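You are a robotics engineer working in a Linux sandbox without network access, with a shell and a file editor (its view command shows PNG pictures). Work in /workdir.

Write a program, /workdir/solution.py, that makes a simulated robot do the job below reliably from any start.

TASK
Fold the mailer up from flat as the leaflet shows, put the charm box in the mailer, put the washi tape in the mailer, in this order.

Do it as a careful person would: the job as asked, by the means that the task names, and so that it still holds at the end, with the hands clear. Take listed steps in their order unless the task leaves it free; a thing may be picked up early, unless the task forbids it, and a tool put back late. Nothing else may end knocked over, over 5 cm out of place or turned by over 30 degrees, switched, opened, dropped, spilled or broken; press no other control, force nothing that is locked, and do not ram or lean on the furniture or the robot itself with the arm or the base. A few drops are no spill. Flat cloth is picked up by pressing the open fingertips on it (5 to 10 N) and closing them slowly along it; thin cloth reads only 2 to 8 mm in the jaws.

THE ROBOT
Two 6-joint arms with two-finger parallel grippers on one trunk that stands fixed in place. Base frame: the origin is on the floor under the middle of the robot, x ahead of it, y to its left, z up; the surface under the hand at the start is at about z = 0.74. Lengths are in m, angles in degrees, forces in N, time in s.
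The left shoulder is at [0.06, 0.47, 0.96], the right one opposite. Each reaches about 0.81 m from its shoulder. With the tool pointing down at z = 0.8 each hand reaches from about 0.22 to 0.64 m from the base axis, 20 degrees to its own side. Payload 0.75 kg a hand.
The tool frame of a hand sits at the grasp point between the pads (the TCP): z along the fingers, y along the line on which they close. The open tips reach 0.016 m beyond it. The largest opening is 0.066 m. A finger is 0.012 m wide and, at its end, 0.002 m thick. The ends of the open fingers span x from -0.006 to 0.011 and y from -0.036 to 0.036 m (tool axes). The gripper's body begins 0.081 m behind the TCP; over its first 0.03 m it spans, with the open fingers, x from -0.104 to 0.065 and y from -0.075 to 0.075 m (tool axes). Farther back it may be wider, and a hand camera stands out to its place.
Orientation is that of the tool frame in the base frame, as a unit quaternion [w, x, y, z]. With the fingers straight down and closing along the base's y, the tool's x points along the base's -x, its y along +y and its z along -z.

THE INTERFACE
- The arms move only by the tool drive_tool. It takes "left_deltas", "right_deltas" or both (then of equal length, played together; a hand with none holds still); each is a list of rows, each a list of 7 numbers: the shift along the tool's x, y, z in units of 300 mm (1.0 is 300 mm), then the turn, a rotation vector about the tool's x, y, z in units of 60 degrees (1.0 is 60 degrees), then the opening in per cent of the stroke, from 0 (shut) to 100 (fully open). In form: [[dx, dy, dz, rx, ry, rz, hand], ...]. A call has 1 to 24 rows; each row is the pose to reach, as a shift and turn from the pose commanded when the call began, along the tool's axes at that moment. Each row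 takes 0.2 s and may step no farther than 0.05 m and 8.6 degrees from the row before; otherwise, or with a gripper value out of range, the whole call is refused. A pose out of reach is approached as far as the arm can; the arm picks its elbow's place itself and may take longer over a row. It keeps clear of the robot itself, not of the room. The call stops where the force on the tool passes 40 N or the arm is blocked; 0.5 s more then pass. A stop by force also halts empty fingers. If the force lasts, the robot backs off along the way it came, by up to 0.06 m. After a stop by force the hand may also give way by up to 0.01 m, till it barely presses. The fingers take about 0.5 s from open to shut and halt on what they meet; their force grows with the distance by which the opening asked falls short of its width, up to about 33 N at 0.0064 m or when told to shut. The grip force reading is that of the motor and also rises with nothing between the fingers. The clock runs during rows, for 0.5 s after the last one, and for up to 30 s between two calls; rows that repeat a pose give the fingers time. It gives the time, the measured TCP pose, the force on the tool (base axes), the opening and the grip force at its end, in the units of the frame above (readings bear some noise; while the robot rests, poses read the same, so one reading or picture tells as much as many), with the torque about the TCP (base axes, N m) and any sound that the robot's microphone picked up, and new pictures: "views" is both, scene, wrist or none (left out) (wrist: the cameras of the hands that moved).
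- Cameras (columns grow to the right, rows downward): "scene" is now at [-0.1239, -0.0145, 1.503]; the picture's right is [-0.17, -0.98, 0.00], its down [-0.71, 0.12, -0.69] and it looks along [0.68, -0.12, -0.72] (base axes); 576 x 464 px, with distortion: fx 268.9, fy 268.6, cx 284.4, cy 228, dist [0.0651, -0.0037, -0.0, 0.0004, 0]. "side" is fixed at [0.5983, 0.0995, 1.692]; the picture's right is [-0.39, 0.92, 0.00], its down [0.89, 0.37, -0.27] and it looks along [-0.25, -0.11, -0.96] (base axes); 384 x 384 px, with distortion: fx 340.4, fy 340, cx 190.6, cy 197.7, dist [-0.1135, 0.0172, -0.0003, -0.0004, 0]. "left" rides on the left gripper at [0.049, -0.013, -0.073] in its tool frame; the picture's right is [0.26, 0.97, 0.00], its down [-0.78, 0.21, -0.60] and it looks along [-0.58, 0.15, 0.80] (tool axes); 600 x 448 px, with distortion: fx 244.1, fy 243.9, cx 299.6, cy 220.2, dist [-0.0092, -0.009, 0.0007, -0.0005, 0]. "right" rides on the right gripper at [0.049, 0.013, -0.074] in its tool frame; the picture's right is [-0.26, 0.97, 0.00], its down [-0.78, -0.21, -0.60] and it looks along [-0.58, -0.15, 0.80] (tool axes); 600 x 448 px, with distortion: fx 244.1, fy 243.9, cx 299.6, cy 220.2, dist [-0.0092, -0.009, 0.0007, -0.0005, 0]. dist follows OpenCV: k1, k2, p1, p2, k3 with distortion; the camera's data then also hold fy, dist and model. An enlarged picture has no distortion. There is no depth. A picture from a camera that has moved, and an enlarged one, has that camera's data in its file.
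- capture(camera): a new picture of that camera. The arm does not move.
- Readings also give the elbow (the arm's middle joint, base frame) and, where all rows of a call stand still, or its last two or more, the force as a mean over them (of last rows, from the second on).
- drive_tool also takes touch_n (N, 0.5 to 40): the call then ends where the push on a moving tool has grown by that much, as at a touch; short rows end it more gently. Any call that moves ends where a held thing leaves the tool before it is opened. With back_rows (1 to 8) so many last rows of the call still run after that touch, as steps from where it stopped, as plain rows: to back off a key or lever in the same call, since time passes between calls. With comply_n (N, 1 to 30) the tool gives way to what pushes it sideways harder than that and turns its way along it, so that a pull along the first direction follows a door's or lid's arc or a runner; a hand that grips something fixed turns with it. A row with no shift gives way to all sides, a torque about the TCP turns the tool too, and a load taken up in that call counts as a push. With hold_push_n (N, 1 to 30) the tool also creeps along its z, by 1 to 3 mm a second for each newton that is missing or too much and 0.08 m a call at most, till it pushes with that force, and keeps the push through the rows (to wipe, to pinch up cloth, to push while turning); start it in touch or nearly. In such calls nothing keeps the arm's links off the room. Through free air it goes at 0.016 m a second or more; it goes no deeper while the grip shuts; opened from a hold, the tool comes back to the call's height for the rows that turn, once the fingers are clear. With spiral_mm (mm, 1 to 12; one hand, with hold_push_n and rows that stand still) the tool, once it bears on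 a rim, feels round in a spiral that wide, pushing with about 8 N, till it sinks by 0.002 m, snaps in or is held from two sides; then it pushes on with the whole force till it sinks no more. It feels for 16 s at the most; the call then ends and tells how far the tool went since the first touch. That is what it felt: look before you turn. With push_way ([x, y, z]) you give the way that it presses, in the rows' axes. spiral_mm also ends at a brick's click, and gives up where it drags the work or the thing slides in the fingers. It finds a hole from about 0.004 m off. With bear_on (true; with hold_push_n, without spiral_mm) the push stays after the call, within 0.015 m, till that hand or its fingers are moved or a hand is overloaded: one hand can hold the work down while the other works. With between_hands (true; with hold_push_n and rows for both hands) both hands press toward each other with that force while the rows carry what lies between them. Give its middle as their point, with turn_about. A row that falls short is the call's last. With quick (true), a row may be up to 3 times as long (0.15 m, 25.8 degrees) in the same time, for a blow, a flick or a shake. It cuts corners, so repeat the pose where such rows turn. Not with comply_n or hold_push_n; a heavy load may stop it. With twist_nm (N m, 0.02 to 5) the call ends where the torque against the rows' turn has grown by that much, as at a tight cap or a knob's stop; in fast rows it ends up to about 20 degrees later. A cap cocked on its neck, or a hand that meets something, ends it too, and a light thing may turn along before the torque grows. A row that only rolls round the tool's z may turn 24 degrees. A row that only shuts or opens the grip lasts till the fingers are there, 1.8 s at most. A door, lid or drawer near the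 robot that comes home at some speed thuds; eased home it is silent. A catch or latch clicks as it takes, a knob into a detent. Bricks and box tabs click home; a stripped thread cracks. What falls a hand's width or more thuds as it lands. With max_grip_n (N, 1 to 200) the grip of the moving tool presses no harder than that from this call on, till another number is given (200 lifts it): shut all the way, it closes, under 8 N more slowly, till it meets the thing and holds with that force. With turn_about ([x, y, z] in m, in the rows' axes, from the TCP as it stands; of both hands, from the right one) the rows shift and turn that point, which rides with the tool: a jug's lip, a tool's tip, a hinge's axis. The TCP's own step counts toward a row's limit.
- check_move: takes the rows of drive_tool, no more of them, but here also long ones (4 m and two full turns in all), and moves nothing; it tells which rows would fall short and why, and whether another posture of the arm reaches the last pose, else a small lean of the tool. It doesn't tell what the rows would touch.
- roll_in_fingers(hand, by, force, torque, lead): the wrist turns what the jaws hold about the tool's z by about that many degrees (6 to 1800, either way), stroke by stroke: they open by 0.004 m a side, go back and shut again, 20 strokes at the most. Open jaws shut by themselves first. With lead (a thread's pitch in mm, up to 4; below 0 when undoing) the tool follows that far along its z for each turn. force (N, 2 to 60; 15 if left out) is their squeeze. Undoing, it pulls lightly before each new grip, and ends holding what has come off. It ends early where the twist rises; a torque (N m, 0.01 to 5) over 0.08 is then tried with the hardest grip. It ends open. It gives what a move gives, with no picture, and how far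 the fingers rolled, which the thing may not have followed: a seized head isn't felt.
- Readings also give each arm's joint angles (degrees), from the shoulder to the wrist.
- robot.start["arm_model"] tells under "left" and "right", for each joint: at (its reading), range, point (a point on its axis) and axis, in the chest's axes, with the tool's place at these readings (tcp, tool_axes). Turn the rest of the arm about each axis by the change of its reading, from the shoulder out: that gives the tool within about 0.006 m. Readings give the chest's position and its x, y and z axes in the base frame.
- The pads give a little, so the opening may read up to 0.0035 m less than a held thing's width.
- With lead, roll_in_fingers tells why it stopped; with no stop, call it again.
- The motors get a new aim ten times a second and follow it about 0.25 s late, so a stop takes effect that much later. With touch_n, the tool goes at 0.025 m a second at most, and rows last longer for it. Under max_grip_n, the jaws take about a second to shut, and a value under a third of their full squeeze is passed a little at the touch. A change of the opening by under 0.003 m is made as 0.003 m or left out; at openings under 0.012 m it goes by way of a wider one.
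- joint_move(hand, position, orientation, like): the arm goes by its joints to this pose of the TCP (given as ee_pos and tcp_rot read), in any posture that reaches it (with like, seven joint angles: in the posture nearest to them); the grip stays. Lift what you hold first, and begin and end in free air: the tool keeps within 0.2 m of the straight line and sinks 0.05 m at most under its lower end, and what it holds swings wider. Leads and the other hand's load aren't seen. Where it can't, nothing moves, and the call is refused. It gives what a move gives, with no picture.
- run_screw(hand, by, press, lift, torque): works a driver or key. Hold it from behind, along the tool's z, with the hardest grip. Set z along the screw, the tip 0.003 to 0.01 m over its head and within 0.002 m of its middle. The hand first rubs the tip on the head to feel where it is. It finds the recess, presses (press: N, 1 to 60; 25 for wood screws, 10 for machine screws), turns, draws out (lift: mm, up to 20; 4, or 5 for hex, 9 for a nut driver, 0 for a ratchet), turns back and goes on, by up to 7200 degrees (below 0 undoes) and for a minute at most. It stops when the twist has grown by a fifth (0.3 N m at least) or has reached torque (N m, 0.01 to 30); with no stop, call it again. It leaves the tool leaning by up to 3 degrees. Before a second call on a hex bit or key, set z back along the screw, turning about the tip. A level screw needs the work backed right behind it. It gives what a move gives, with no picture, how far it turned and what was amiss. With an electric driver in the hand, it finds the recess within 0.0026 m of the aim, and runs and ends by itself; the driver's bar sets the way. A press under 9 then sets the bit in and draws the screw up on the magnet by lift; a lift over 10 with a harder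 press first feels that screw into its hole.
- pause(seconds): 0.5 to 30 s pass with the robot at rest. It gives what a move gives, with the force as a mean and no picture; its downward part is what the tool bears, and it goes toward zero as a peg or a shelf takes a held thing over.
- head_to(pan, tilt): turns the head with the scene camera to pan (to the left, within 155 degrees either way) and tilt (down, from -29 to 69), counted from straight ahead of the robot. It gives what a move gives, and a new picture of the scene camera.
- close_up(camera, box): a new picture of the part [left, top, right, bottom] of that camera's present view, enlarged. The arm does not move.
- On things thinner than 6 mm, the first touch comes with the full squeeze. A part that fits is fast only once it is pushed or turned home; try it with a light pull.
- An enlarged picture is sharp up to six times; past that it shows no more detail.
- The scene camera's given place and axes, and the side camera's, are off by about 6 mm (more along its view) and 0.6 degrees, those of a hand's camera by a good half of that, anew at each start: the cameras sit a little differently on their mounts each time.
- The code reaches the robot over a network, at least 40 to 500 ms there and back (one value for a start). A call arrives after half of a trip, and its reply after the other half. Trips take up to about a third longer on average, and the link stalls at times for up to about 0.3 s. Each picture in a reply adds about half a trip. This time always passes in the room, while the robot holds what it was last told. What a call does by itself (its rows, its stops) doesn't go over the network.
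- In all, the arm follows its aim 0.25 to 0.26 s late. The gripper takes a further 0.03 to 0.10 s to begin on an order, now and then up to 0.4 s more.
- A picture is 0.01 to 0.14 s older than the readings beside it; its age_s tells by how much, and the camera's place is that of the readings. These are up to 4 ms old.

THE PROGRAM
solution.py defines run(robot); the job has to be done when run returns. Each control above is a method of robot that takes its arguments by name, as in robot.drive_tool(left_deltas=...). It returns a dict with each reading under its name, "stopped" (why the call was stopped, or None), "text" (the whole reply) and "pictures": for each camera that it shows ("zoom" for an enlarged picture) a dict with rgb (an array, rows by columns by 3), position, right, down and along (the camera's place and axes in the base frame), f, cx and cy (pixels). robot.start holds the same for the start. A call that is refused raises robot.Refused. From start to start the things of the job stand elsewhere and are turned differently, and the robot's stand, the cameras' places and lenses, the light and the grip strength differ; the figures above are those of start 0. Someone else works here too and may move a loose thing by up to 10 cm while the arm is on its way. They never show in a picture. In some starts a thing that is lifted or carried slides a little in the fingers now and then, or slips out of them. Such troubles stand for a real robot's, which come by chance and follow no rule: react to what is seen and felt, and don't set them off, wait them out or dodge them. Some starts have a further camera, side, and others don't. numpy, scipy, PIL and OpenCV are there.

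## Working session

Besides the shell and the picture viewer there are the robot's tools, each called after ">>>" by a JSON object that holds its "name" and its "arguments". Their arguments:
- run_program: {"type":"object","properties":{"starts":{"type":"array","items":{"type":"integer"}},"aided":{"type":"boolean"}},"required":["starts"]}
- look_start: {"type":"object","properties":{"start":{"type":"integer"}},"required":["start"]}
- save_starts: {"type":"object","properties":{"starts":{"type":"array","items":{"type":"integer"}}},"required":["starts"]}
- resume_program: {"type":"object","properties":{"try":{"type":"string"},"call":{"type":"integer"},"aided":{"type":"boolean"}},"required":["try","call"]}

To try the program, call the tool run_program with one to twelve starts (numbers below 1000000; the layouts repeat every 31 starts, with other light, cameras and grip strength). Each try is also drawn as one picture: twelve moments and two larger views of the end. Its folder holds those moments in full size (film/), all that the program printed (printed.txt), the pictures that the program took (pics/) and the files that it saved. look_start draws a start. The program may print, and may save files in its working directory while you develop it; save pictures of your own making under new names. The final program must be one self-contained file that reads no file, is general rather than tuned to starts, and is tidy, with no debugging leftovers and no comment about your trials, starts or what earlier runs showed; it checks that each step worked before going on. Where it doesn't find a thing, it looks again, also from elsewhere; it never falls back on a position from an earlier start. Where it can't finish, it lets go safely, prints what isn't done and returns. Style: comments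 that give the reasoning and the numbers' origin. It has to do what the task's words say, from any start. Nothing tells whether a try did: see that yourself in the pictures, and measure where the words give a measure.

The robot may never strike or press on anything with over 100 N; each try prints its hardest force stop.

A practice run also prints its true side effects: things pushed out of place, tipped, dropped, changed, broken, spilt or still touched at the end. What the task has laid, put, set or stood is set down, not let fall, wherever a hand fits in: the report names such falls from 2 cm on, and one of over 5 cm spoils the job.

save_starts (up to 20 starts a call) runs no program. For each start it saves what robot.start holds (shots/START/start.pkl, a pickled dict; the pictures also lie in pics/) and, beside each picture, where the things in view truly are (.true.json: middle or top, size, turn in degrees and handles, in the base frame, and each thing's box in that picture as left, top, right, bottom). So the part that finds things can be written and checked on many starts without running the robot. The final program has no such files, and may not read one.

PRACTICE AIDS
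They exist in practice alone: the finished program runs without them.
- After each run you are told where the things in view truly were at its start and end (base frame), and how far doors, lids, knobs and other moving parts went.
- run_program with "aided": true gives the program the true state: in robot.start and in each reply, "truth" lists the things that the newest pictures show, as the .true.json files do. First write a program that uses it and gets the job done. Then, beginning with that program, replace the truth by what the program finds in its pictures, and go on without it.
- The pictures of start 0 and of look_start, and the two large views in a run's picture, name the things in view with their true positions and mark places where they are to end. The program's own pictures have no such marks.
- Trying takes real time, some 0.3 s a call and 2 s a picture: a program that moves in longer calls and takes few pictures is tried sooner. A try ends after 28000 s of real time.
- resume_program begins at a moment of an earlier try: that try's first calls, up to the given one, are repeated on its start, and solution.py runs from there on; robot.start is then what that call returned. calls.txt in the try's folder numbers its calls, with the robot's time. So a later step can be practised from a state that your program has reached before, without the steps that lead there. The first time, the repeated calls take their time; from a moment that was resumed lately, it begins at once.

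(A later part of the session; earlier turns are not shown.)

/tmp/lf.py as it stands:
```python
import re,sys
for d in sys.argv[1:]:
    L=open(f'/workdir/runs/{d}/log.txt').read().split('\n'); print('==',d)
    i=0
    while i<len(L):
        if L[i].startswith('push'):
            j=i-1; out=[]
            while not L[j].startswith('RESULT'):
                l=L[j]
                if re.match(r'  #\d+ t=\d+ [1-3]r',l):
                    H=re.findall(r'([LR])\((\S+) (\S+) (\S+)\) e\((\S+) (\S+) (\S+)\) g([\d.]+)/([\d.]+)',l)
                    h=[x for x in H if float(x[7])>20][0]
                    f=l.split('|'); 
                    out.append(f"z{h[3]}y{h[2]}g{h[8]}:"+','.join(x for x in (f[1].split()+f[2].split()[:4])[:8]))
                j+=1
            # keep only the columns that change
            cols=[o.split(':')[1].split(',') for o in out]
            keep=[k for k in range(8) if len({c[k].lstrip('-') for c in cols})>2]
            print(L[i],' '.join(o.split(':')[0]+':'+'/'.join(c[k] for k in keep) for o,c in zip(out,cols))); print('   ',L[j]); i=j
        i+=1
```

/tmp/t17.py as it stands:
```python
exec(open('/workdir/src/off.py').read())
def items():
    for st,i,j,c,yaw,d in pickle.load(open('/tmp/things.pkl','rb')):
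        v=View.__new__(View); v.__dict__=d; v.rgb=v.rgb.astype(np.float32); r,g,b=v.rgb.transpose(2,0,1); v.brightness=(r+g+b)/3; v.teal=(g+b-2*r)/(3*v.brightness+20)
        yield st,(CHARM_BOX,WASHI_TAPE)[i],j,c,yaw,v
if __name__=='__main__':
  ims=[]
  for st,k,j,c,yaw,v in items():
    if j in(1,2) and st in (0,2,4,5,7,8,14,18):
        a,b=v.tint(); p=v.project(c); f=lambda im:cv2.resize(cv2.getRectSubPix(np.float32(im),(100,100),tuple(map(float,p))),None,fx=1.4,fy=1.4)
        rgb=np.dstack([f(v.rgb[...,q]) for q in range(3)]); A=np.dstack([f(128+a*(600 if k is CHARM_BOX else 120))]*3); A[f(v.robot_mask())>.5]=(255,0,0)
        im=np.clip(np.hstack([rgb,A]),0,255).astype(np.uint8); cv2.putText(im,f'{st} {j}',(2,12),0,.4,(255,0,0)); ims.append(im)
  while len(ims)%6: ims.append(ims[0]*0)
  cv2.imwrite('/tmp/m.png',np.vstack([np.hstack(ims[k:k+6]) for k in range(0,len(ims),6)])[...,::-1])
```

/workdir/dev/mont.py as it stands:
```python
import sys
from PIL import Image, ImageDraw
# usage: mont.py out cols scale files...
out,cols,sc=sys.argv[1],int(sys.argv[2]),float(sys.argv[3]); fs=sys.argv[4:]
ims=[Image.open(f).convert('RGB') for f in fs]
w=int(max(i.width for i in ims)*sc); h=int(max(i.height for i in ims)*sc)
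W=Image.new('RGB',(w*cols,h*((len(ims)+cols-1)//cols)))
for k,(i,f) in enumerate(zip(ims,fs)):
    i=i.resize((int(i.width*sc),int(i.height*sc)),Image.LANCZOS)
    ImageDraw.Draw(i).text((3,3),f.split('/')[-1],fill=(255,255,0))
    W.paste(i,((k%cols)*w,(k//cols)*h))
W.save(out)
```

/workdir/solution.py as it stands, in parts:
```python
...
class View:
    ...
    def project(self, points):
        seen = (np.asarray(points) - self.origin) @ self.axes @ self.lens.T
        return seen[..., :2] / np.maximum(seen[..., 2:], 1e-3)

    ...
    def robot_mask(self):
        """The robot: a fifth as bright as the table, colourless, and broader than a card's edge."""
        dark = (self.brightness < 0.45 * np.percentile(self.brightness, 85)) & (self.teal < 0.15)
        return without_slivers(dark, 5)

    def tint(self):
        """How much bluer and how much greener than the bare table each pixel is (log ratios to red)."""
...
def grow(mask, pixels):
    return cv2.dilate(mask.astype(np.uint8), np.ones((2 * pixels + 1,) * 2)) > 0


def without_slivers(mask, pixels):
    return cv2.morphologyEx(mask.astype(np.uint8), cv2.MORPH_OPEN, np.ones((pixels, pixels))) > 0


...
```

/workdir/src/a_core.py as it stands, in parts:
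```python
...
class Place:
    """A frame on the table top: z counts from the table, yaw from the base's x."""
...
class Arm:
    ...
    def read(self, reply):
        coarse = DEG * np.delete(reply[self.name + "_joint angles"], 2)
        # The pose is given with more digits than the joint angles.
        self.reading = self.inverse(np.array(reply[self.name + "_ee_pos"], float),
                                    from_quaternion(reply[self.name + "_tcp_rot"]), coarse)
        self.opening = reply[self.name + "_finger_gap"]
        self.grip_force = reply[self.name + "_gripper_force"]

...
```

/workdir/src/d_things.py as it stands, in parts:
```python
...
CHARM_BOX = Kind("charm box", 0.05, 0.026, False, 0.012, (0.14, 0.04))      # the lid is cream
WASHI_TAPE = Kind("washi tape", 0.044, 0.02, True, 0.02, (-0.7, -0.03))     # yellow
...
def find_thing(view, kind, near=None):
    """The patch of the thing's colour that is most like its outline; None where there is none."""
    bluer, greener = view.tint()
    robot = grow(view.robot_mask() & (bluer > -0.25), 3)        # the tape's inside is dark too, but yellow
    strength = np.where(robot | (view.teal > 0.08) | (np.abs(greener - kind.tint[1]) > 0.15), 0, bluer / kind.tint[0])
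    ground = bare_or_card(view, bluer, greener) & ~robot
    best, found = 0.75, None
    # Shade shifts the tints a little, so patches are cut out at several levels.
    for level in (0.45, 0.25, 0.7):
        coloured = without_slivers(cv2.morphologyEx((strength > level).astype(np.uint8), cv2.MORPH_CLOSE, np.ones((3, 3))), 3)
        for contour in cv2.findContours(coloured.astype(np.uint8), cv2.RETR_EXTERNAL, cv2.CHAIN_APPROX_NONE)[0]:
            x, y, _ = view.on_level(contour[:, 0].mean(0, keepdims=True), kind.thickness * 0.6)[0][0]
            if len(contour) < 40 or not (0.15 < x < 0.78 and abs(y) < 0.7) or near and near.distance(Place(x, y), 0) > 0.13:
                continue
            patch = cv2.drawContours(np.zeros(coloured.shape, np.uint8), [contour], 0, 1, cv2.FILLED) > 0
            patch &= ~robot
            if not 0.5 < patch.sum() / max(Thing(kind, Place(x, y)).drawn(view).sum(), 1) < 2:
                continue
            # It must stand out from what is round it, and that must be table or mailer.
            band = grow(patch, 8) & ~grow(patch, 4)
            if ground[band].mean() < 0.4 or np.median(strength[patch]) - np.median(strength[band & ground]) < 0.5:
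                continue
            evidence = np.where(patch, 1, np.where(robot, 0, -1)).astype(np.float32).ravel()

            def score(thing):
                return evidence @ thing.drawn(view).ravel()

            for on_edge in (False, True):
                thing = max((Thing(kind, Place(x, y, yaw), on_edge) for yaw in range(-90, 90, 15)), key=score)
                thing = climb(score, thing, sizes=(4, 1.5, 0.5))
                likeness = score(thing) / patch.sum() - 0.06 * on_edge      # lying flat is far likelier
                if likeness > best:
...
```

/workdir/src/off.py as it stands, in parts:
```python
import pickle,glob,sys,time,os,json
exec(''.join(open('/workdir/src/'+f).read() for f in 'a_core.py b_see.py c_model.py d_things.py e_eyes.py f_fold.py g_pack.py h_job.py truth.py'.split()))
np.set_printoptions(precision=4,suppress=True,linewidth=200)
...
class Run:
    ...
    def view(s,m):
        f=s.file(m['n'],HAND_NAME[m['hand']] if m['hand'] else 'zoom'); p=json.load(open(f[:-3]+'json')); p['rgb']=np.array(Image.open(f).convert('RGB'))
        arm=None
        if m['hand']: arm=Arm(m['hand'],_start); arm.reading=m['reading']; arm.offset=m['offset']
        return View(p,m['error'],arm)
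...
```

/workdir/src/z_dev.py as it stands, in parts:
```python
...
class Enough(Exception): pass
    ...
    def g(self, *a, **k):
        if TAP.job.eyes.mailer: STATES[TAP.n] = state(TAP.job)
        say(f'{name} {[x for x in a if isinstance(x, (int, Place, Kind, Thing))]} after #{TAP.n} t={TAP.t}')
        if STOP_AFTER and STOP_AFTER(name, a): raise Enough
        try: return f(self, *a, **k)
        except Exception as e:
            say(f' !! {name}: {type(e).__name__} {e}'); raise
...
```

>>> {"name": "run_program", "arguments": {"starts": [2,7], "aided": true}}

```text
start 2: the program ran to its end; ended at 286 s after 135 calls; force stops 0; side effects: none; picture: runs/057_start2/film.png
truly, at the start (base frame, m): mailer middle [0.482, -0.019, 0.741], turned -91.0 degrees; charm box middle [0.616, 0.357, 0.753], turned 58.0 degrees; mailer inside top [0.486, -0.019, 0.743], turned -91.0 degrees; washi tape middle [0.471, -0.331, 0.75], turned 118.0 degrees; mailer right front ear middle [0.382, -0.151, 0.741], turned to 0.0 degrees (shut 90.0, open 0.0); mailer right outer wall middle [0.479, -0.159, 0.741], turned to 0.0 degrees (shut 90.0, open 0.0); mailer right wall top middle [0.478, -0.193, 0.741], turned to 0.0 degrees (shut 90.0, open 0.0); mailer front wall middle [0.384, -0.016, 0.741], turned to 0.0 degrees (shut 90.0, open 0.0); mailer right inner wall middle [0.477, -0.228, 0.741], turned to 0.0 degrees (shut 90.0, open 0.0); mailer right back ear middle [0.576, -0.156, 0.741], turned to 0.0 degrees (shut 90.0, open 0.0); sequin pot middle [0.58, -0.33, 0.759], turned -90.0 degrees; mailer left front ear middle [0.389, 0.119, 0.741], turned to 0.0 degrees (shut 90.0, open 0.0); mailer back wall middle [0.581, -0.021, 0.741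], turned to 0.0 degrees (shut 90.0, open 0.0)
truly, at the end (base frame, m): mailer middle [0.451, 0.01, 0.741], turned -92.0 degrees; charm box middle [0.616, 0.357, 0.753], turned 58.0 degrees; mailer inside top [0.455, 0.01, 0.743], turned -92.0 degrees; washi tape middle [0.471, -0.331, 0.75], turned 118.0 degrees; mailer left inner wall middle [0.46, 0.213, 0.775], turned to 0.7 degrees (shut 90.0, open 0.0); mailer left wall top middle [0.458, 0.182, 0.76], turned to 11.1 degrees (shut 90.0, open 0.0); mailer right inner wall middle [0.442, -0.198, 0.748], turned to 3.2 degrees (shut 90.0, open 0.0); mailer right wall top middle [0.443, -0.165, 0.742], turned to 7.6 degrees (shut 90.0, open 0.0); mailer left outer wall middle [0.457, 0.149, 0.75], turned to 15.2 degrees (shut 90.0, open 0.0); mailer right outer wall middle [0.445, -0.13, 0.742], turned to 0.0 degrees (shut 90.0, open 0.0); mailer left front ear middle [0.36, 0.148, 0.747], turned to 11.3 degrees (shut 90.0, open 0.0); mailer left back ear middle [0.553, 0.14, 0.748], turned to 13.2 degrees (shut 90.0, open 0.0); mailer right front ear middle [0.349, -0.12, 0.749], turned to 13.9 degrees (shut 90.0, open 0.0); mailer right back ear middle [0.542, -0.128, 0.748], turned to 13.4 degrees (shut 90.0, open 0.0); sequin pot middle [0.58, -0.33, 0.759], turned -90.0 degrees; mailer front wall middle [0.353, 0.014, 0.742], turned to 0.1 degrees (shut 90.0, open 0.0)
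truly, parts that move: mailer right front ear turns from 90 (shut) to 0 (open) degrees: 0 at the start, 0 to 36.8 on the way, 13.9 at the end; mailer right outer wall turns from 90 (shut) to 0 (open) degrees: 0 at the start, 0 to 2.8 on the way, 0 at the end; mailer right wall top turns from 90 (shut) to 0 (open) degrees: 0 at the start, 0 to 27.9 on the way, 7.6 at the end; mailer front wall turns from 90 (shut) to 0 (open) degrees: 0 at the start, -0.1 to 0.1 on the way, 0.1 at the end; mailer right inner wall turns from 90 (shut) to 0 (open) degrees: 0 at the start, 0 to 19.2 on the way, 3.2 at the end; mailer right back ear turns from 90 (shut) to 0 (open) degrees: 0 at the start, 0 to 36.4 on the way, 13.4 at the end; mailer left front ear turns from 90 (shut) to 0 (open) degrees: 0 at the start, 0 to 32.4 on the way, 11.3 at the end; mailer back wall turns from 90 (shut) to 0 (open) degrees: 0 at the start, 0 to 0 on the way, 0 at the end

start 7: the program ran to its end; ended at 250 s after 142 calls; force stops 0; side effects: none; picture: runs/057_start7/film.png
truly, at the start (base frame, m): mailer middle [0.391, 0.027, 0.741], turned -96.0 degrees; charm box middle [0.479, 0.331, 0.753], turned -153.0 degrees; mailer inside top [0.394, 0.026, 0.743], turned -96.0 degrees; washi tape middle [0.432, -0.339, 0.75], turned -108.0 degrees; mailer left outer wall middle [0.405, 0.166, 0.741], turned to 0.0 degrees (shut 90.0, open 0.0); mailer left wall top middle [0.409, 0.2, 0.741], turned to 0.0 degrees (shut 90.0, open 0.0); mailer left inner wall middle [0.413, 0.235, 0.741], turned to 0.0 degrees (shut 90.0, open 0.0); mailer left front ear middle [0.309, 0.171, 0.741], turned to 0.0 degrees (shut 90.0, open 0.0); mailer left back ear middle [0.501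, 0.15, 0.741], turned to 0.0 degrees (shut 90.0, open 0.0); mailer right wall top middle [0.372, -0.147, 0.741], turned to 0.0 degrees (shut 90.0, open 0.0); mailer right outer wall middle [0.376, -0.113, 0.741], turned to 0.0 degrees (shut 90.0, open 0.0); mailer front wall middle [0.293, 0.037, 0.741], turned to 0.0 degrees (shut 90.0, open 0.0); mailer right inner wall middle [0.368, -0.181, 0.741], turned to 0.0 degrees (shut 90.0, open 0.0); mailer right front ear middle [0.28, -0.097, 0.741], turned to 0.0 degrees (shut 90.0, open 0.0); mailer back wall middle [0.488, 0.016, 0.741], turned to 0.0 degrees (shut 90.0, open 0.0); mailer right back ear middle [0.472, -0.118, 0.741], turned to 0.0 degrees (shut 90.0, open 0.0)
truly, at the end (base frame, m): mailer middle [0.466, 0.002, 0.741], turned -96.0 degrees; charm box middle [0.479, 0.396, 0.753], turned -156.0 degrees; mailer inside top [0.47, 0.002, 0.743], turned -96.0 degrees; washi tape middle [0.432, -0.339, 0.75], turned -108.0 degrees; mailer left inner wall middle [0.486, 0.203, 0.778], turned to 4.7 degrees (shut 90.0, open 0.0); mailer right inner wall middle [0.445, -0.2, 0.775], turned to 3.3 degrees (shut 90.0, open 0.0); mailer left wall top middle [0.483, 0.173, 0.761], turned to 8.9 degrees (shut 90.0, open 0.0); mailer right wall top middle [0.448, -0.17, 0.759], turned to 9.3 degrees (shut 90.0, open 0.0); mailer left outer wall middle [0.479, 0.14, 0.75], turned to 16.4 degrees (shut 90.0, open 0.0); mailer right outer wall middle [0.452, -0.136, 0.75], turned to 14.8 degrees (shut 90.0, open 0.0); sequin pot middle [0.53, -0.28, 0.759], turned -90.0 degrees; mailer left back ear middle [0.575, 0.126, 0.748], turned to 13.0 degrees (shut 90.0, open 0.0); mailer left front ear middle [0.383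, 0.145, 0.747], turned to 11.1 degrees (shut 90.0, open 0.0); mailer right back ear middle [0.548, -0.141, 0.749], turned to 13.8 degrees (shut 90.0, open 0.0); mailer right front ear middle [0.356, -0.122, 0.748], turned to 12.2 degrees (shut 90.0, open 0.0); mailer back wall middle [0.563, -0.008, 0.742], turned to 0.1 degrees (shut 90.0, open 0.0)
truly, parts that move: mailer left outer wall turns from 90 (shut) to 0 (open) degrees: 0 at the start, -0.1 to 44.3 on the way, 16.4 at the end; mailer left wall top turns from 90 (shut) to 0 (open) degrees: 0 at the start, 0 to 23.7 on the way, 8.9 at the end; mailer left inner wall turns from 90 (shut) to 0 (open) degrees: 0 at the start, 0 to 16.6 on the way, 4.7 at the end; mailer left front ear turns from 90 (shut) to 0 (open) degrees: 0 at the start, 0 to 32.8 on the way, 11.1 at the end; mailer left back ear turns from 90 (shut) to 0 (open) degrees: 0 at the start, 0 to 35.6 on the way, 13 at the end; mailer right wall top turns from 90 (shut) to 0 (open) degrees: 0 at the start, 0 to 25.5 on the way, 9.3 at the end; mailer right outer wall turns from 90 (shut) to 0 (open) degrees: 0 at the start, -0.1 to 41.8 on the way, 14.8 at the end; mailer front wall turns from 90 (shut) to 0 (open) degrees: 0 at the start, -0.1 to 0.1 on the way, 0.1 at the end
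```

```bash
cd /workdir/src; python3 /tmp/lf.py 057_start2 057_start7; grep -h '!!\|Error' /workdir/runs/057*/log.txt
```

```text
== 057_start2
push 4.5 z8y140g4.9:3 z14y140g3.0:10 z27y137g2.6:21 z41y129g2.7:36
    RESULT (1, 1)  nan 0 | 13 0 0 0 | 0 0 0 0
push 4.5 z9y-138g4.7:4 z17y-138g2.9:11 z27y-135g2.7:21 z42y-127g2.3:36
    RESULT (1, -1)  nan 0 | 13 13 0 0 | 0 0 0 0
push 4.5 z5y142g3.6:0 z15y141g4.8:10 z24y139g4.4:19 z38y132g3.9:32
    RESULT (-1, 1)  nan -0 | 13 13 11 0 | 0 0 0 0
push 5.67 z4y-140g5.2:0 z5y-140g5.6:1 z14y-139g4.8:10 z25y-136g5.1:20 z41y-128g4.5:37
    RESULT (-1, -1)  nan -0 | 13 13 11 14 | 0 -0 0 0
push 5.04 z5y212g4.8:0/0 z7y211g4.8:1/0 z13y211g3.6:3/2 z20y210g2.9:3/8 z34y207g3.4:4/20 z52y197g1.9:6/33 z72y180g1.3:16/42
    RESULT ('side', 1)  nan 0 | 13 13 11 14 | 15 0 12 0
push 6.5 z5y-210g4.5:0/0 z7y-210g5.1:1/0 z11y-210g4.7:3/0 z22y-209g3.6:3/10 z37y-204g4.2:2/25 z56y-190g2.3:1/47 z74y-169g0.1:-0/11
    RESULT ('side', -1)  nan 0 | 13 13 11 14 | 15 0 12 11
== 057_start7
push 6.3 z6y139g4.3:-0 z7y139g4.7:0 z16y138g5.0:8 z28y135g4.0:20 z43y127g3.3:36
    RESULT (1, 1)  nan 0 | 13 0 0 0 | 0 0 1 1
push 5.22 z5y-139g4.6:0 z9y-138g5.0:3 z17y-138g3.1:11 z29y-135g2.2:22 z43y-127g1.8:37
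    RESULT (1, -1)  nan 0 | 13 14 0 0 | 0 0 1 1
push 4.5 z7y140g3.5:1 z16y139g3.4:9 z26y137g3.3:19 z40y130g3.5:33
    RESULT (-1, 1)  nan -0 | 13 14 11 0 | 0 0 1 1
push 5.31 z5y-139g4.8:0 z7y-139g5.6:2 z15y-139g4.5:10 z27y-136g4.9:20 z41y-129g4.4:35
    RESULT (-1, -1)  nan -0 | 13 14 11 12 | 0 0 1 1
push 6.84 z7y210g5.1:0/1 z8y210g5.1:0/1 z13y210g5.0:2/1 z22y209g3.4:3/8 z36y205g3.1:3/21 z56y185g1.8:9/39 z73y170g0.7:21/40
    RESULT ('side', 1)  nan 0 | 13 14 11 12 | 16 0 14 0
push 6.3 z5y-211g4.9:0/0 z6y-211g5.6:0/0 z11y-210g4.7:3/1 z20y-210g4.0:3/8 z35y-205g3.4:3/23 z54y-193g1.8:7/38 z73y-177g0.3:18/41
    RESULT ('side', -1)  0 nan | 13 14 11 12 | 16 15 14 13
```

```bash
cd /workdir/src; grep -n "find\|carry\|pack" /workdir/runs/053_start3/log.txt | cut -c1-130 | head -40; cat pics.py; ls /workdir/runs/053_start3/pics | grep png | tail -32 | tr '\n' ' '
```

```text
69:pack [Kind(name='charm box', width=0.05, thickness=0.026, is_round=False, coloured=0.012, tint=(0.14, 0.04))] after #283 t=608.
71: find #285 charm box (396.3 377.0 -42.1) edge=False true (386 375 753) yaw 138.0 tilt 0
72: find #286 charm box (395.6 375.8 -41.2) edge=False true (386 375 753) yaw 138.0 tilt 0
73:carry [Thing(kind=Kind(name='charm box', width=0.05, thickness=0.026, is_round=False, coloured=0.012, tint=(0.14, 0.04)), place
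76: find #289 charm box (395.0 375.3 -41.2) edge=False true (386 375 753) yaw 138.0 tilt 0
86: find #299 charm box (457.2 26.0 -97.6) edge=False true (446 23 756) yaw 173.0 tilt 0
87: find #300 charm box (460.0 25.8 -94.8) edge=False true (446 23 756) yaw 173.0 tilt 0
88:pack [Kind(name='washi tape', width=0.044, thickness=0.02, is_round=True, coloured=0.02, tint=(-0.7, -0.03))] after #300 t=636.
90: find #302 washi tape (399.3 -331.6 -84.3) edge=False true (384 -335 750) yaw -81.0 tilt 0
91: find #303 washi tape (399.2 -332.0 -89.0) edge=False true (384 -335 750) yaw -81.0 tilt 0
92:carry [Thing(kind=Kind(name='washi tape', width=0.044, thickness=0.02, is_round=True, coloured=0.02, tint=(-0.7, -0.03)), place
95: find #306 washi tape (398.9 -332.8 -87.1) edge=False true (384 -335 750) yaw -81.0 tilt 0
105: find #316 washi tape None true (437 -48 753) yaw -28.0 tilt 0
106: find #317 washi tape None true (437 -48 753) yaw -28.0 tilt 0
107: find #318 washi tape None true (437 -48 753) yaw -28.0 tilt 0
109: find #320 washi tape None true (437 -48 753) yaw -28.0 tilt 0
110: find #321 washi tape None true (437 -48 753) yaw -28.0 tilt 0
111: find #322 washi tape None true (437 -48 753) yaw -28.0 tilt 0
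113: find #324 washi tape None true (437 -48 753) yaw -28.0 tilt 0
114: find #325 washi tape None true (437 -48 753) yaw -28.0 tilt 0
115: find #326 washi tape None true (437 -48 753) yaw -28.0 tilt 0
117: find #327 washi tape None true (437 -48 753) yaw -28.0 tilt 0
119: find #328 washi tape None true (437 -48 753) yaw -28.0 tilt 0
121: find #329 washi tape None true (437 -48 753) yaw -28.0 tilt 0
124: find #331 washi tape None true (437 -48 753) yaw -28.0 tilt 0
126: find #332 washi tape None true (437 -48 753) yaw -28.0 tilt 0
128: find #333 washi tape None true (437 -48 753) yaw -28.0 tilt 0
130: !! pack: GiveUp the washi tape is not to be seen
# usage: pics.py cols scale RUN:n,n ...
exec(open('/workdir/src/off.py').read())
fs=[]
for a in sys.argv[3:]:
    r,ns=a.split(':'); fs+=Run(r).files(*map(int,ns.split(',')))
os.system(f'rm -f /tmp/m.png; python3 /workdir/dev/mont.py /tmp/m.png {sys.argv[1]} {sys.argv[2]} '+' '.join(fs))
314_zoom.png 316_zoom.png 327_left.png 327_right.png 329_zoom.png 331_zoom.png 332_zoom.png 333_zoom.png 335_left.png 339_zoom.png 345_zoom.png 346_zoom.png 348_zoom.png 349_zoom.png 350_zoom.png 352_right.png 357_zoom.png 363_zoom.png 364_zoom.png 365_zoom.png 367_zoom.png 368_zoom.png 369_zoom.png 371_zoom.png 372_zoom.png 373_zoom.png 374_left.png 375_left.png 376_left.png 378_right.png 380_right.png 381_right.png 
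```

```bash
cd /workdir/src; python3 pics.py 2 0.9 053_start3:316,329,333,327; python3 -c "
from PIL import Image; print(Image.open('/tmp/m.png').size)"
```

```text
(1080, 828)
```

View /tmp/m.png

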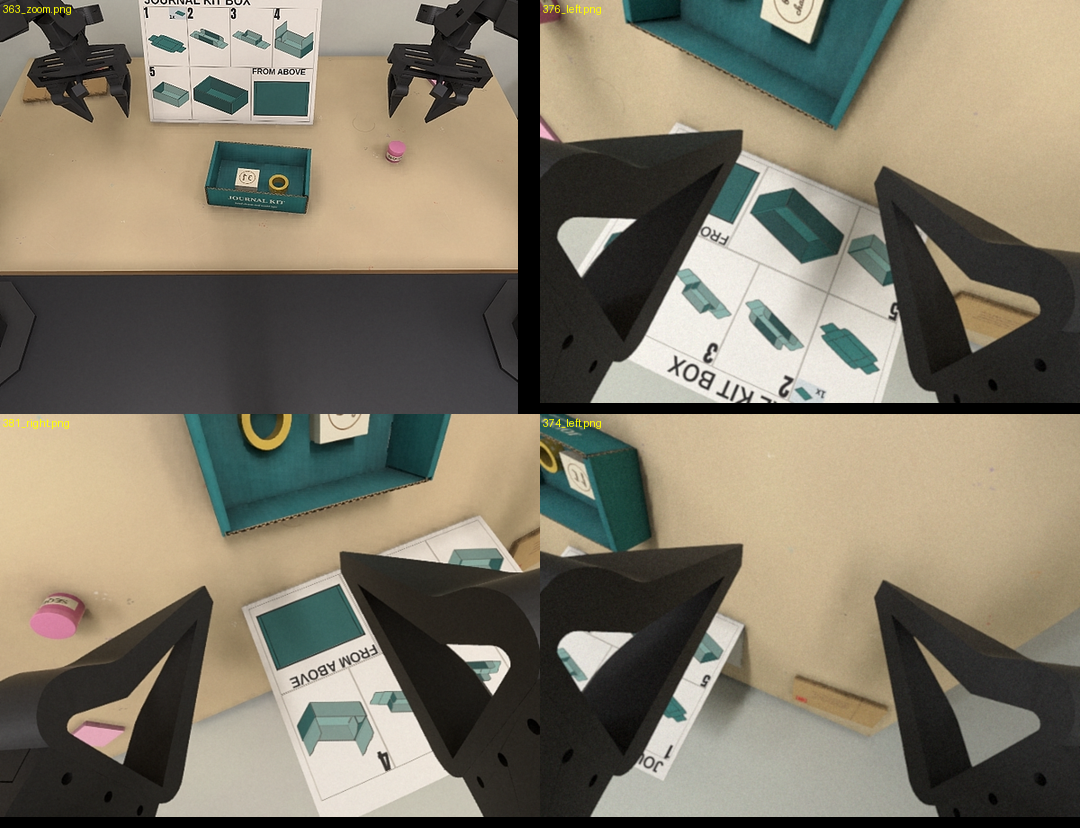

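```bash
cd /workdir/src; python3 - <<'P'
s=open('d_things.py').read()
s=s.replace('''            evidence = np.where(patch, 1, np.where(robot, 0, -1)).astype(np.float32).ravel()
''','''            # The robot may hide a part of it, and so may a wall of the mailer.
            evidence = np.select([patch, robot, view.teal > 0.08], [1, 0, -0.25], -1).astype(np.float32).ravel()
''')
open('d_things.py','w').write(s)
P
cat > /tmp/t21.py <<'P'
exec(open('/workdir/src/off.py').read())
K={k.name:k for k in (CHARM_BOX,WASHI_TAPE)}
for name in sys.argv[1:]:
  R=Run(name)
  for f in R.fits:
    if 'kind' in f:
        v=R.view(f['views'][0]); th=find_thing(v,K[f['kind']],f['near'] and Place(*f['near']))
        T=[t for t in f['truth'] or [] if t['name']==f['kind']]
        print(name,f['views'][0]['n'],f['views'][0]['hand'],f['kind'],th and f'{1000*th.place.x:.0f} {1000*th.place.y:.0f} {th.place.yaw%90:.0f} {th.on_edge}',T and (T[0]['centre'],T[0]['yaw']%90))
P
OMP_NUM_THREADS=1 python3 /tmp/t21.py 053_start3; ls /tmp/t*.py; grep -l find_thing /tmp/t*.py
```

```text
053_start3 285 None charm box 396 377 48 False ([0.386, 0.375, 0.753], 48.0)
053_start3 286 None charm box 396 376 49 False ([0.386, 0.375, 0.753], 48.0)
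053_start3 289 1 charm box 395 375 49 False ([0.386, 0.375, 0.753], 48.0)
053_start3 299 None charm box 458 26 89 False ([0.446, 0.023, 0.756], 83.0)
053_start3 300 None charm box 460 26 84 False ([0.446, 0.023, 0.756], 83.0)
053_start3 302 None washi tape 399 -332 6 False ([0.384, -0.335, 0.75], 9.0)
053_start3 303 None washi tape 399 -332 1 False ([0.384, -0.335, 0.75], 9.0)
053_start3 306 -1 washi tape 399 -333 3 False ([0.384, -0.335, 0.75], 9.0)
053_start3 316 None washi tape None ([0.437, -0.048, 0.753], 62.0)
053_start3 317 None washi tape None ([0.437, -0.048, 0.753], 62.0)
053_start3 318 None washi tape None ([0.437, -0.048, 0.753], 62.0)
053_start3 320 None washi tape None ([0.437, -0.048, 0.753], 62.0)
053_start3 321 None washi tape None ([0.437, -0.048, 0.753], 62.0)
053_start3 322 None washi tape None ([0.437, -0.048, 0.753], 62.0)
053_start3 324 None washi tape None ([0.437, -0.048, 0.753], 62.0)
053_start3 325 None washi tape None ([0.437, -0.048, 0.753], 62.0)
053_start3 326 None washi tape None ([0.437, -0.048, 0.753], 62.0)
053_start3 327 1 washi tape None ([0.437, -0.048, 0.753], 62.0)
053_start3 328 1 washi tape None ([0.437, -0.048, 0.753], 62.0)
053_start3 329 1 washi tape None ([0.437, -0.048, 0.753], 62.0)
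053_start3 331 -1 washi tape None ([0.437, -0.048, 0.753], 62.0)
053_start3 332 -1 washi tape None ([0.437, -0.048, 0.753], 62.0)
053_start3 333 -1 washi tape None ([0.437, -0.048, 0.753], 62.0)
/tmp/t1.py
/tmp/t10.py
/tmp/t11.py
/tmp/t12.py
/tmp/t13.py
/tmp/t14.py
/tmp/t15.py
/tmp/t16.py
/tmp/t17.py
/tmp/t18.py
/tmp/t2.py
/tmp/t20.py
/tmp/t21.py
/tmp/t3.py
/tmp/t4.py
/tmp/t5.py
/tmp/t6.py
/tmp/t7.py
/tmp/t8.py
/tmp/t9.py
/tmp/t15.py
/tmp/t18.py
/tmp/t21.py
```

```bash
cd /workdir/src; cat /tmp/t15.py | head -30; cat > /tmp/t22.py <<'P'
exec(open('/workdir/src/off.py').read())
R=Run('053_start3'); out=[]
for f in R.fits:
    n=f['views'][0]['n']
    if 'kind' in f and n in (316,318,300):
        v=R.view(f['views'][0]); b,g=v.tint(); c=v.project(np.array([0.450,-0.02,0.755])).astype(int); r=50 if n!=300 else 110
        sl=np.s_[max(c[1]-r,0):c[1]+r,max(c[0]-r,0):c[0]+r]
        robot=grow(v.robot_mask()&(b>-0.25),3)
        ims=[v.rgb[sl],np.dstack([np.clip(b[sl]/-0.7*200,0,255)]*3),np.dstack([np.clip(128+g[sl]*600,0,255)]*3),np.dstack([robot[sl]*255,(v.teal[sl]>0.08)*200,(np.abs(g[sl]+0.03)>0.15)*255])]
        out.append(np.hstack([cv2.resize(i.astype(np.uint8),(250,250),interpolation=cv2.INTER_NEAREST) for i in ims]))
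Image.fromarray(np.vstack(out)).save('/tmp/m.png')
P
OMP_NUM_THREADS=1 python3 /tmp/t22.py
```

```text
exec(open('/tmp/t4.py').read().split("if __name__")[0])
for st in map(int,sys.argv[1:]):
    arms,V,ZZ,tp=load(st); p0=find_blank(ZZ[1]); err,place,share=calibrate([V[1][:12],V[-1][:12]],ZZ[1],p0)
    L=pickle.load(open(f'/workdir/runs/049_start{st}/log.pkl','rb')); T={t['name']:t for n,k,r in L for t in r.get('truth',[])}
    for v in ZZ: v.locate(err)
    for i,k in enumerate((CHARM_BOX,WASHI_TAPE)):
        c=place.to_base(tp.from_base(T[k.name]['centre'])); yaw=T[k.name]['yaw']-tp.yaw+place.yaw; out=[]
        for v in (ZZ[0],ZZ[2+i]):
            t0=time.time(); t=find_thing(v,k)
            out.append('None' if t is None else f"{(t.place.x-c[0])*1e3:5.1f} {(t.place.y-c[1])*1e3:5.1f} {((t.place.yaw-yaw+45)%90-45)*(1-i):5.1f} {'EDGE'*t.on_edge} {time.time()-t0:.1f}s")
        W=[]
        for v in V[1-2*i]:
            v.locate(v.arm.mount); p=v.project(c)
            if 30<p[0]<570 and 30<p[1]<420 and length(c-v.origin)<.3:
                t=find_thing(v,k,Place(*c[:2])); W.append('None' if t is None else f"({(t.place.x-c[0])*1e3:.0f} {(t.place.y-c[1])*1e3:.0f} {((t.place.yaw-yaw+45)%90-45)*(1-i):.0f}{'E'*t.on_edge})")
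        print(st,k.name[:5],' | '.join(out),*W)
```

View /tmp/m.png

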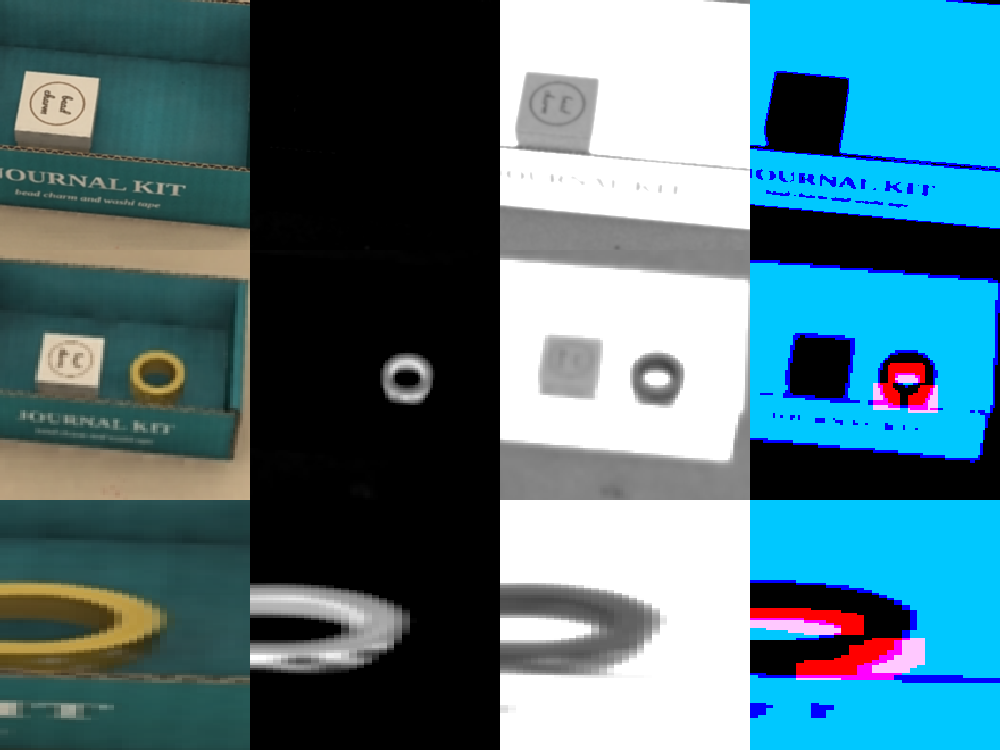

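```bash
cd /workdir/src; python3 - <<'P'
s=open('d_things.py').read()
s=s.replace('''    robot = grow(view.robot_mask() & (bluer > -0.25), 3)        # the tape's inside is dark too, but yellow
''','''    robot = grow(without_slivers(view.robot_mask() & (bluer > -0.25), 5), 3)    # the tape's dark inside is yellow
''')
s=s.replace('''            patch = cv2.drawContours(np.zeros(coloured.shape, np.uint8), [contour], 0, 1, cv2.FILLED) > 0
            patch &= ~robot
''','''            outline = cv2.convexHull(contour) if kind.is_round else contour     # a ring may be broken
            patch = (cv2.drawContours(np.zeros(coloured.shape, np.uint8), [outline], 0, 1, cv2.FILLED) > 0) & ~robot
''')
open('d_things.py','w').write(s)
P
OMP_NUM_THREADS=1 python3 /tmp/t21.py 053_start3 | tail -16; cat /tmp/t18.py
```

```text
053_start3 306 -1 washi tape 399 -333 88 False ([0.384, -0.335, 0.75], 9.0)
053_start3 316 None washi tape 457 -45 3 False ([0.437, -0.048, 0.753], 62.0)
053_start3 317 None washi tape None ([0.437, -0.048, 0.753], 62.0)
053_start3 318 None washi tape 454 -44 8 False ([0.437, -0.048, 0.753], 62.0)
053_start3 320 None washi tape 457 -45 11 False ([0.437, -0.048, 0.753], 62.0)
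053_start3 321 None washi tape None ([0.437, -0.048, 0.753], 62.0)
053_start3 322 None washi tape 454 -44 5 False ([0.437, -0.048, 0.753], 62.0)
053_start3 324 None washi tape 457 -45 11 False ([0.437, -0.048, 0.753], 62.0)
053_start3 325 None washi tape None ([0.437, -0.048, 0.753], 62.0)
053_start3 326 None washi tape 455 -44 82 False ([0.437, -0.048, 0.753], 62.0)
053_start3 327 1 washi tape None ([0.437, -0.048, 0.753], 62.0)
053_start3 328 1 washi tape None ([0.437, -0.048, 0.753], 62.0)
053_start3 329 1 washi tape None ([0.437, -0.048, 0.753], 62.0)
053_start3 331 -1 washi tape None ([0.437, -0.048, 0.753], 62.0)
053_start3 332 -1 washi tape None ([0.437, -0.048, 0.753], 62.0)
053_start3 333 -1 washi tape 450 -45 11 False ([0.437, -0.048, 0.753], 62.0)
exec(open('/tmp/t17.py').read().split("if __name__")[0])
exec(open('/workdir/src/d_things.py').read().replace("    return found\n","    return found,best\n"))
last=None
for st,k,j,c,yaw,v in items():
    if last!=(st,k): print(); print(st,k.name[:5],end=' '); last=(st,k)
    hid=(Thing(k,Place(c[0],c[1],yaw)).drawn(v)>0)[v.robot_mask()&(v.teal>-.2)].sum()/max(1,Thing(k,Place(c[0],c[1],yaw)).drawn(v).sum())
    t,b=find_thing(v,k,Place(*c[:2]) if j>1 else None)
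    print(('None' if t is None else f"({(t.place.x-c[0])*1e3:.0f} {(t.place.y-c[1])*1e3:.0f} {((t.place.yaw-yaw+45)%90-45)*(not k.is_round):.0f}{'E'*t.on_edge} {b:.2f})")+(f'h{hid:.1f}' if hid>.1 else ''),end=' ')
```

```bash
cd /workdir/src; OMP_NUM_THREADS=1 timeout 550 python3 /tmp/t18.py 2>&1 | cut -c1-230
```

```text
0 charm (2 2 4 0.94) (1 -0 0 0.97) (11 -0 -3 0.81) Noneh0.9 None 
0 washi (1 -0 -0 0.95) (-0 -0 0 0.97) (-0 -1 -0 0.97) Noneh0.1 (0 -0 -0 0.98) 
1 charm (3 2 -0 0.93) (1 -1 -0 0.96) (0 0 1 0.98) (0 -0 0 0.98)h0.4 (-0 0 1 0.98)h0.2 
1 washi (2 -0 -0 0.97) (1 -1 -0 0.97) (1 -0 -0 0.98) (1 -0 0 0.97) (1 0 0 0.99) 
2 charm (2 -2 3 0.82) (1 -1 0 0.90) 
2 washi (2 0 -0 0.95) (1 1 -0 0.97) Noneh0.4 Noneh0.5 Noneh0.8 
3 charm (-1 -1 -0 0.94) (-1 -2 -0 0.95) (-2 1 0 0.97) 
3 washi (2 1 -0 0.97) (1 0 -0 0.98) (1 -0 -0 0.98) (1 -0 0 0.97) (1 -0 -0 0.97) 
4 charm (3 2 2 0.95) (2 1 0 0.97) (-0 3 0 0.99) (1 2 0 0.92) (-1 8 1 0.98) 
4 washi (1 0 -0 0.96) (0 -0 0 0.97) (0 -0 -0 0.98) (1 0 -0 0.97) (0 -0 -0 0.99) 
5 charm (3 -0 -1 0.94) (1 -2 1 0.97) Noneh1.0 Noneh0.8 (2 0 1 0.98)h0.5 
5 washi (1 3 0 0.98) (0 2 0 0.97) (-0 1 0 0.97) 
6 charm (3 1 2 0.95) (1 0 1 0.97) (-0 -0 -0 0.97) (0 0 1 0.96) (-2 5 -0 0.96) 
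6 washi (1 1 0 0.95) (-0 1 -0 0.97) (-0 -0 0 0.98) 
7 charm (2 -1 -3 0.96) (1 -0 -1 0.98) Noneh0.9 Noneh0.9 None 
7 washi (0 -1 0 0.96) (-1 -1 0 0.98) Noneh1.0 (-2 -0 0 0.98)h0.2 Noneh0.7 
8 charm (5 1 -2 0.93) (3 -0 -2 0.96) Noneh0.7 
8 washi (1 0 0 0.94) (-0 0 0 0.97) 
9 charm (1 -0 2 0.93) (2 -0 1 0.98) (-0 1 -1 0.96) 
9 washi (3 -0 -0 0.97) (2 1 -0 0.98) 
14 charm (3 2 2 0.95) (2 1 1 0.97) Noneh0.8 Noneh0.4 Noneh0.7 
14 washi (2 -1 0 0.95) (-0 -0 0 0.98) Noneh0.8 Noneh0.6 
18 charm (3 -1 -0 0.96) (1 -1 -0 0.97) 
18 washi (3 2 -0 0.97) (2 1 -0 0.97) 
```

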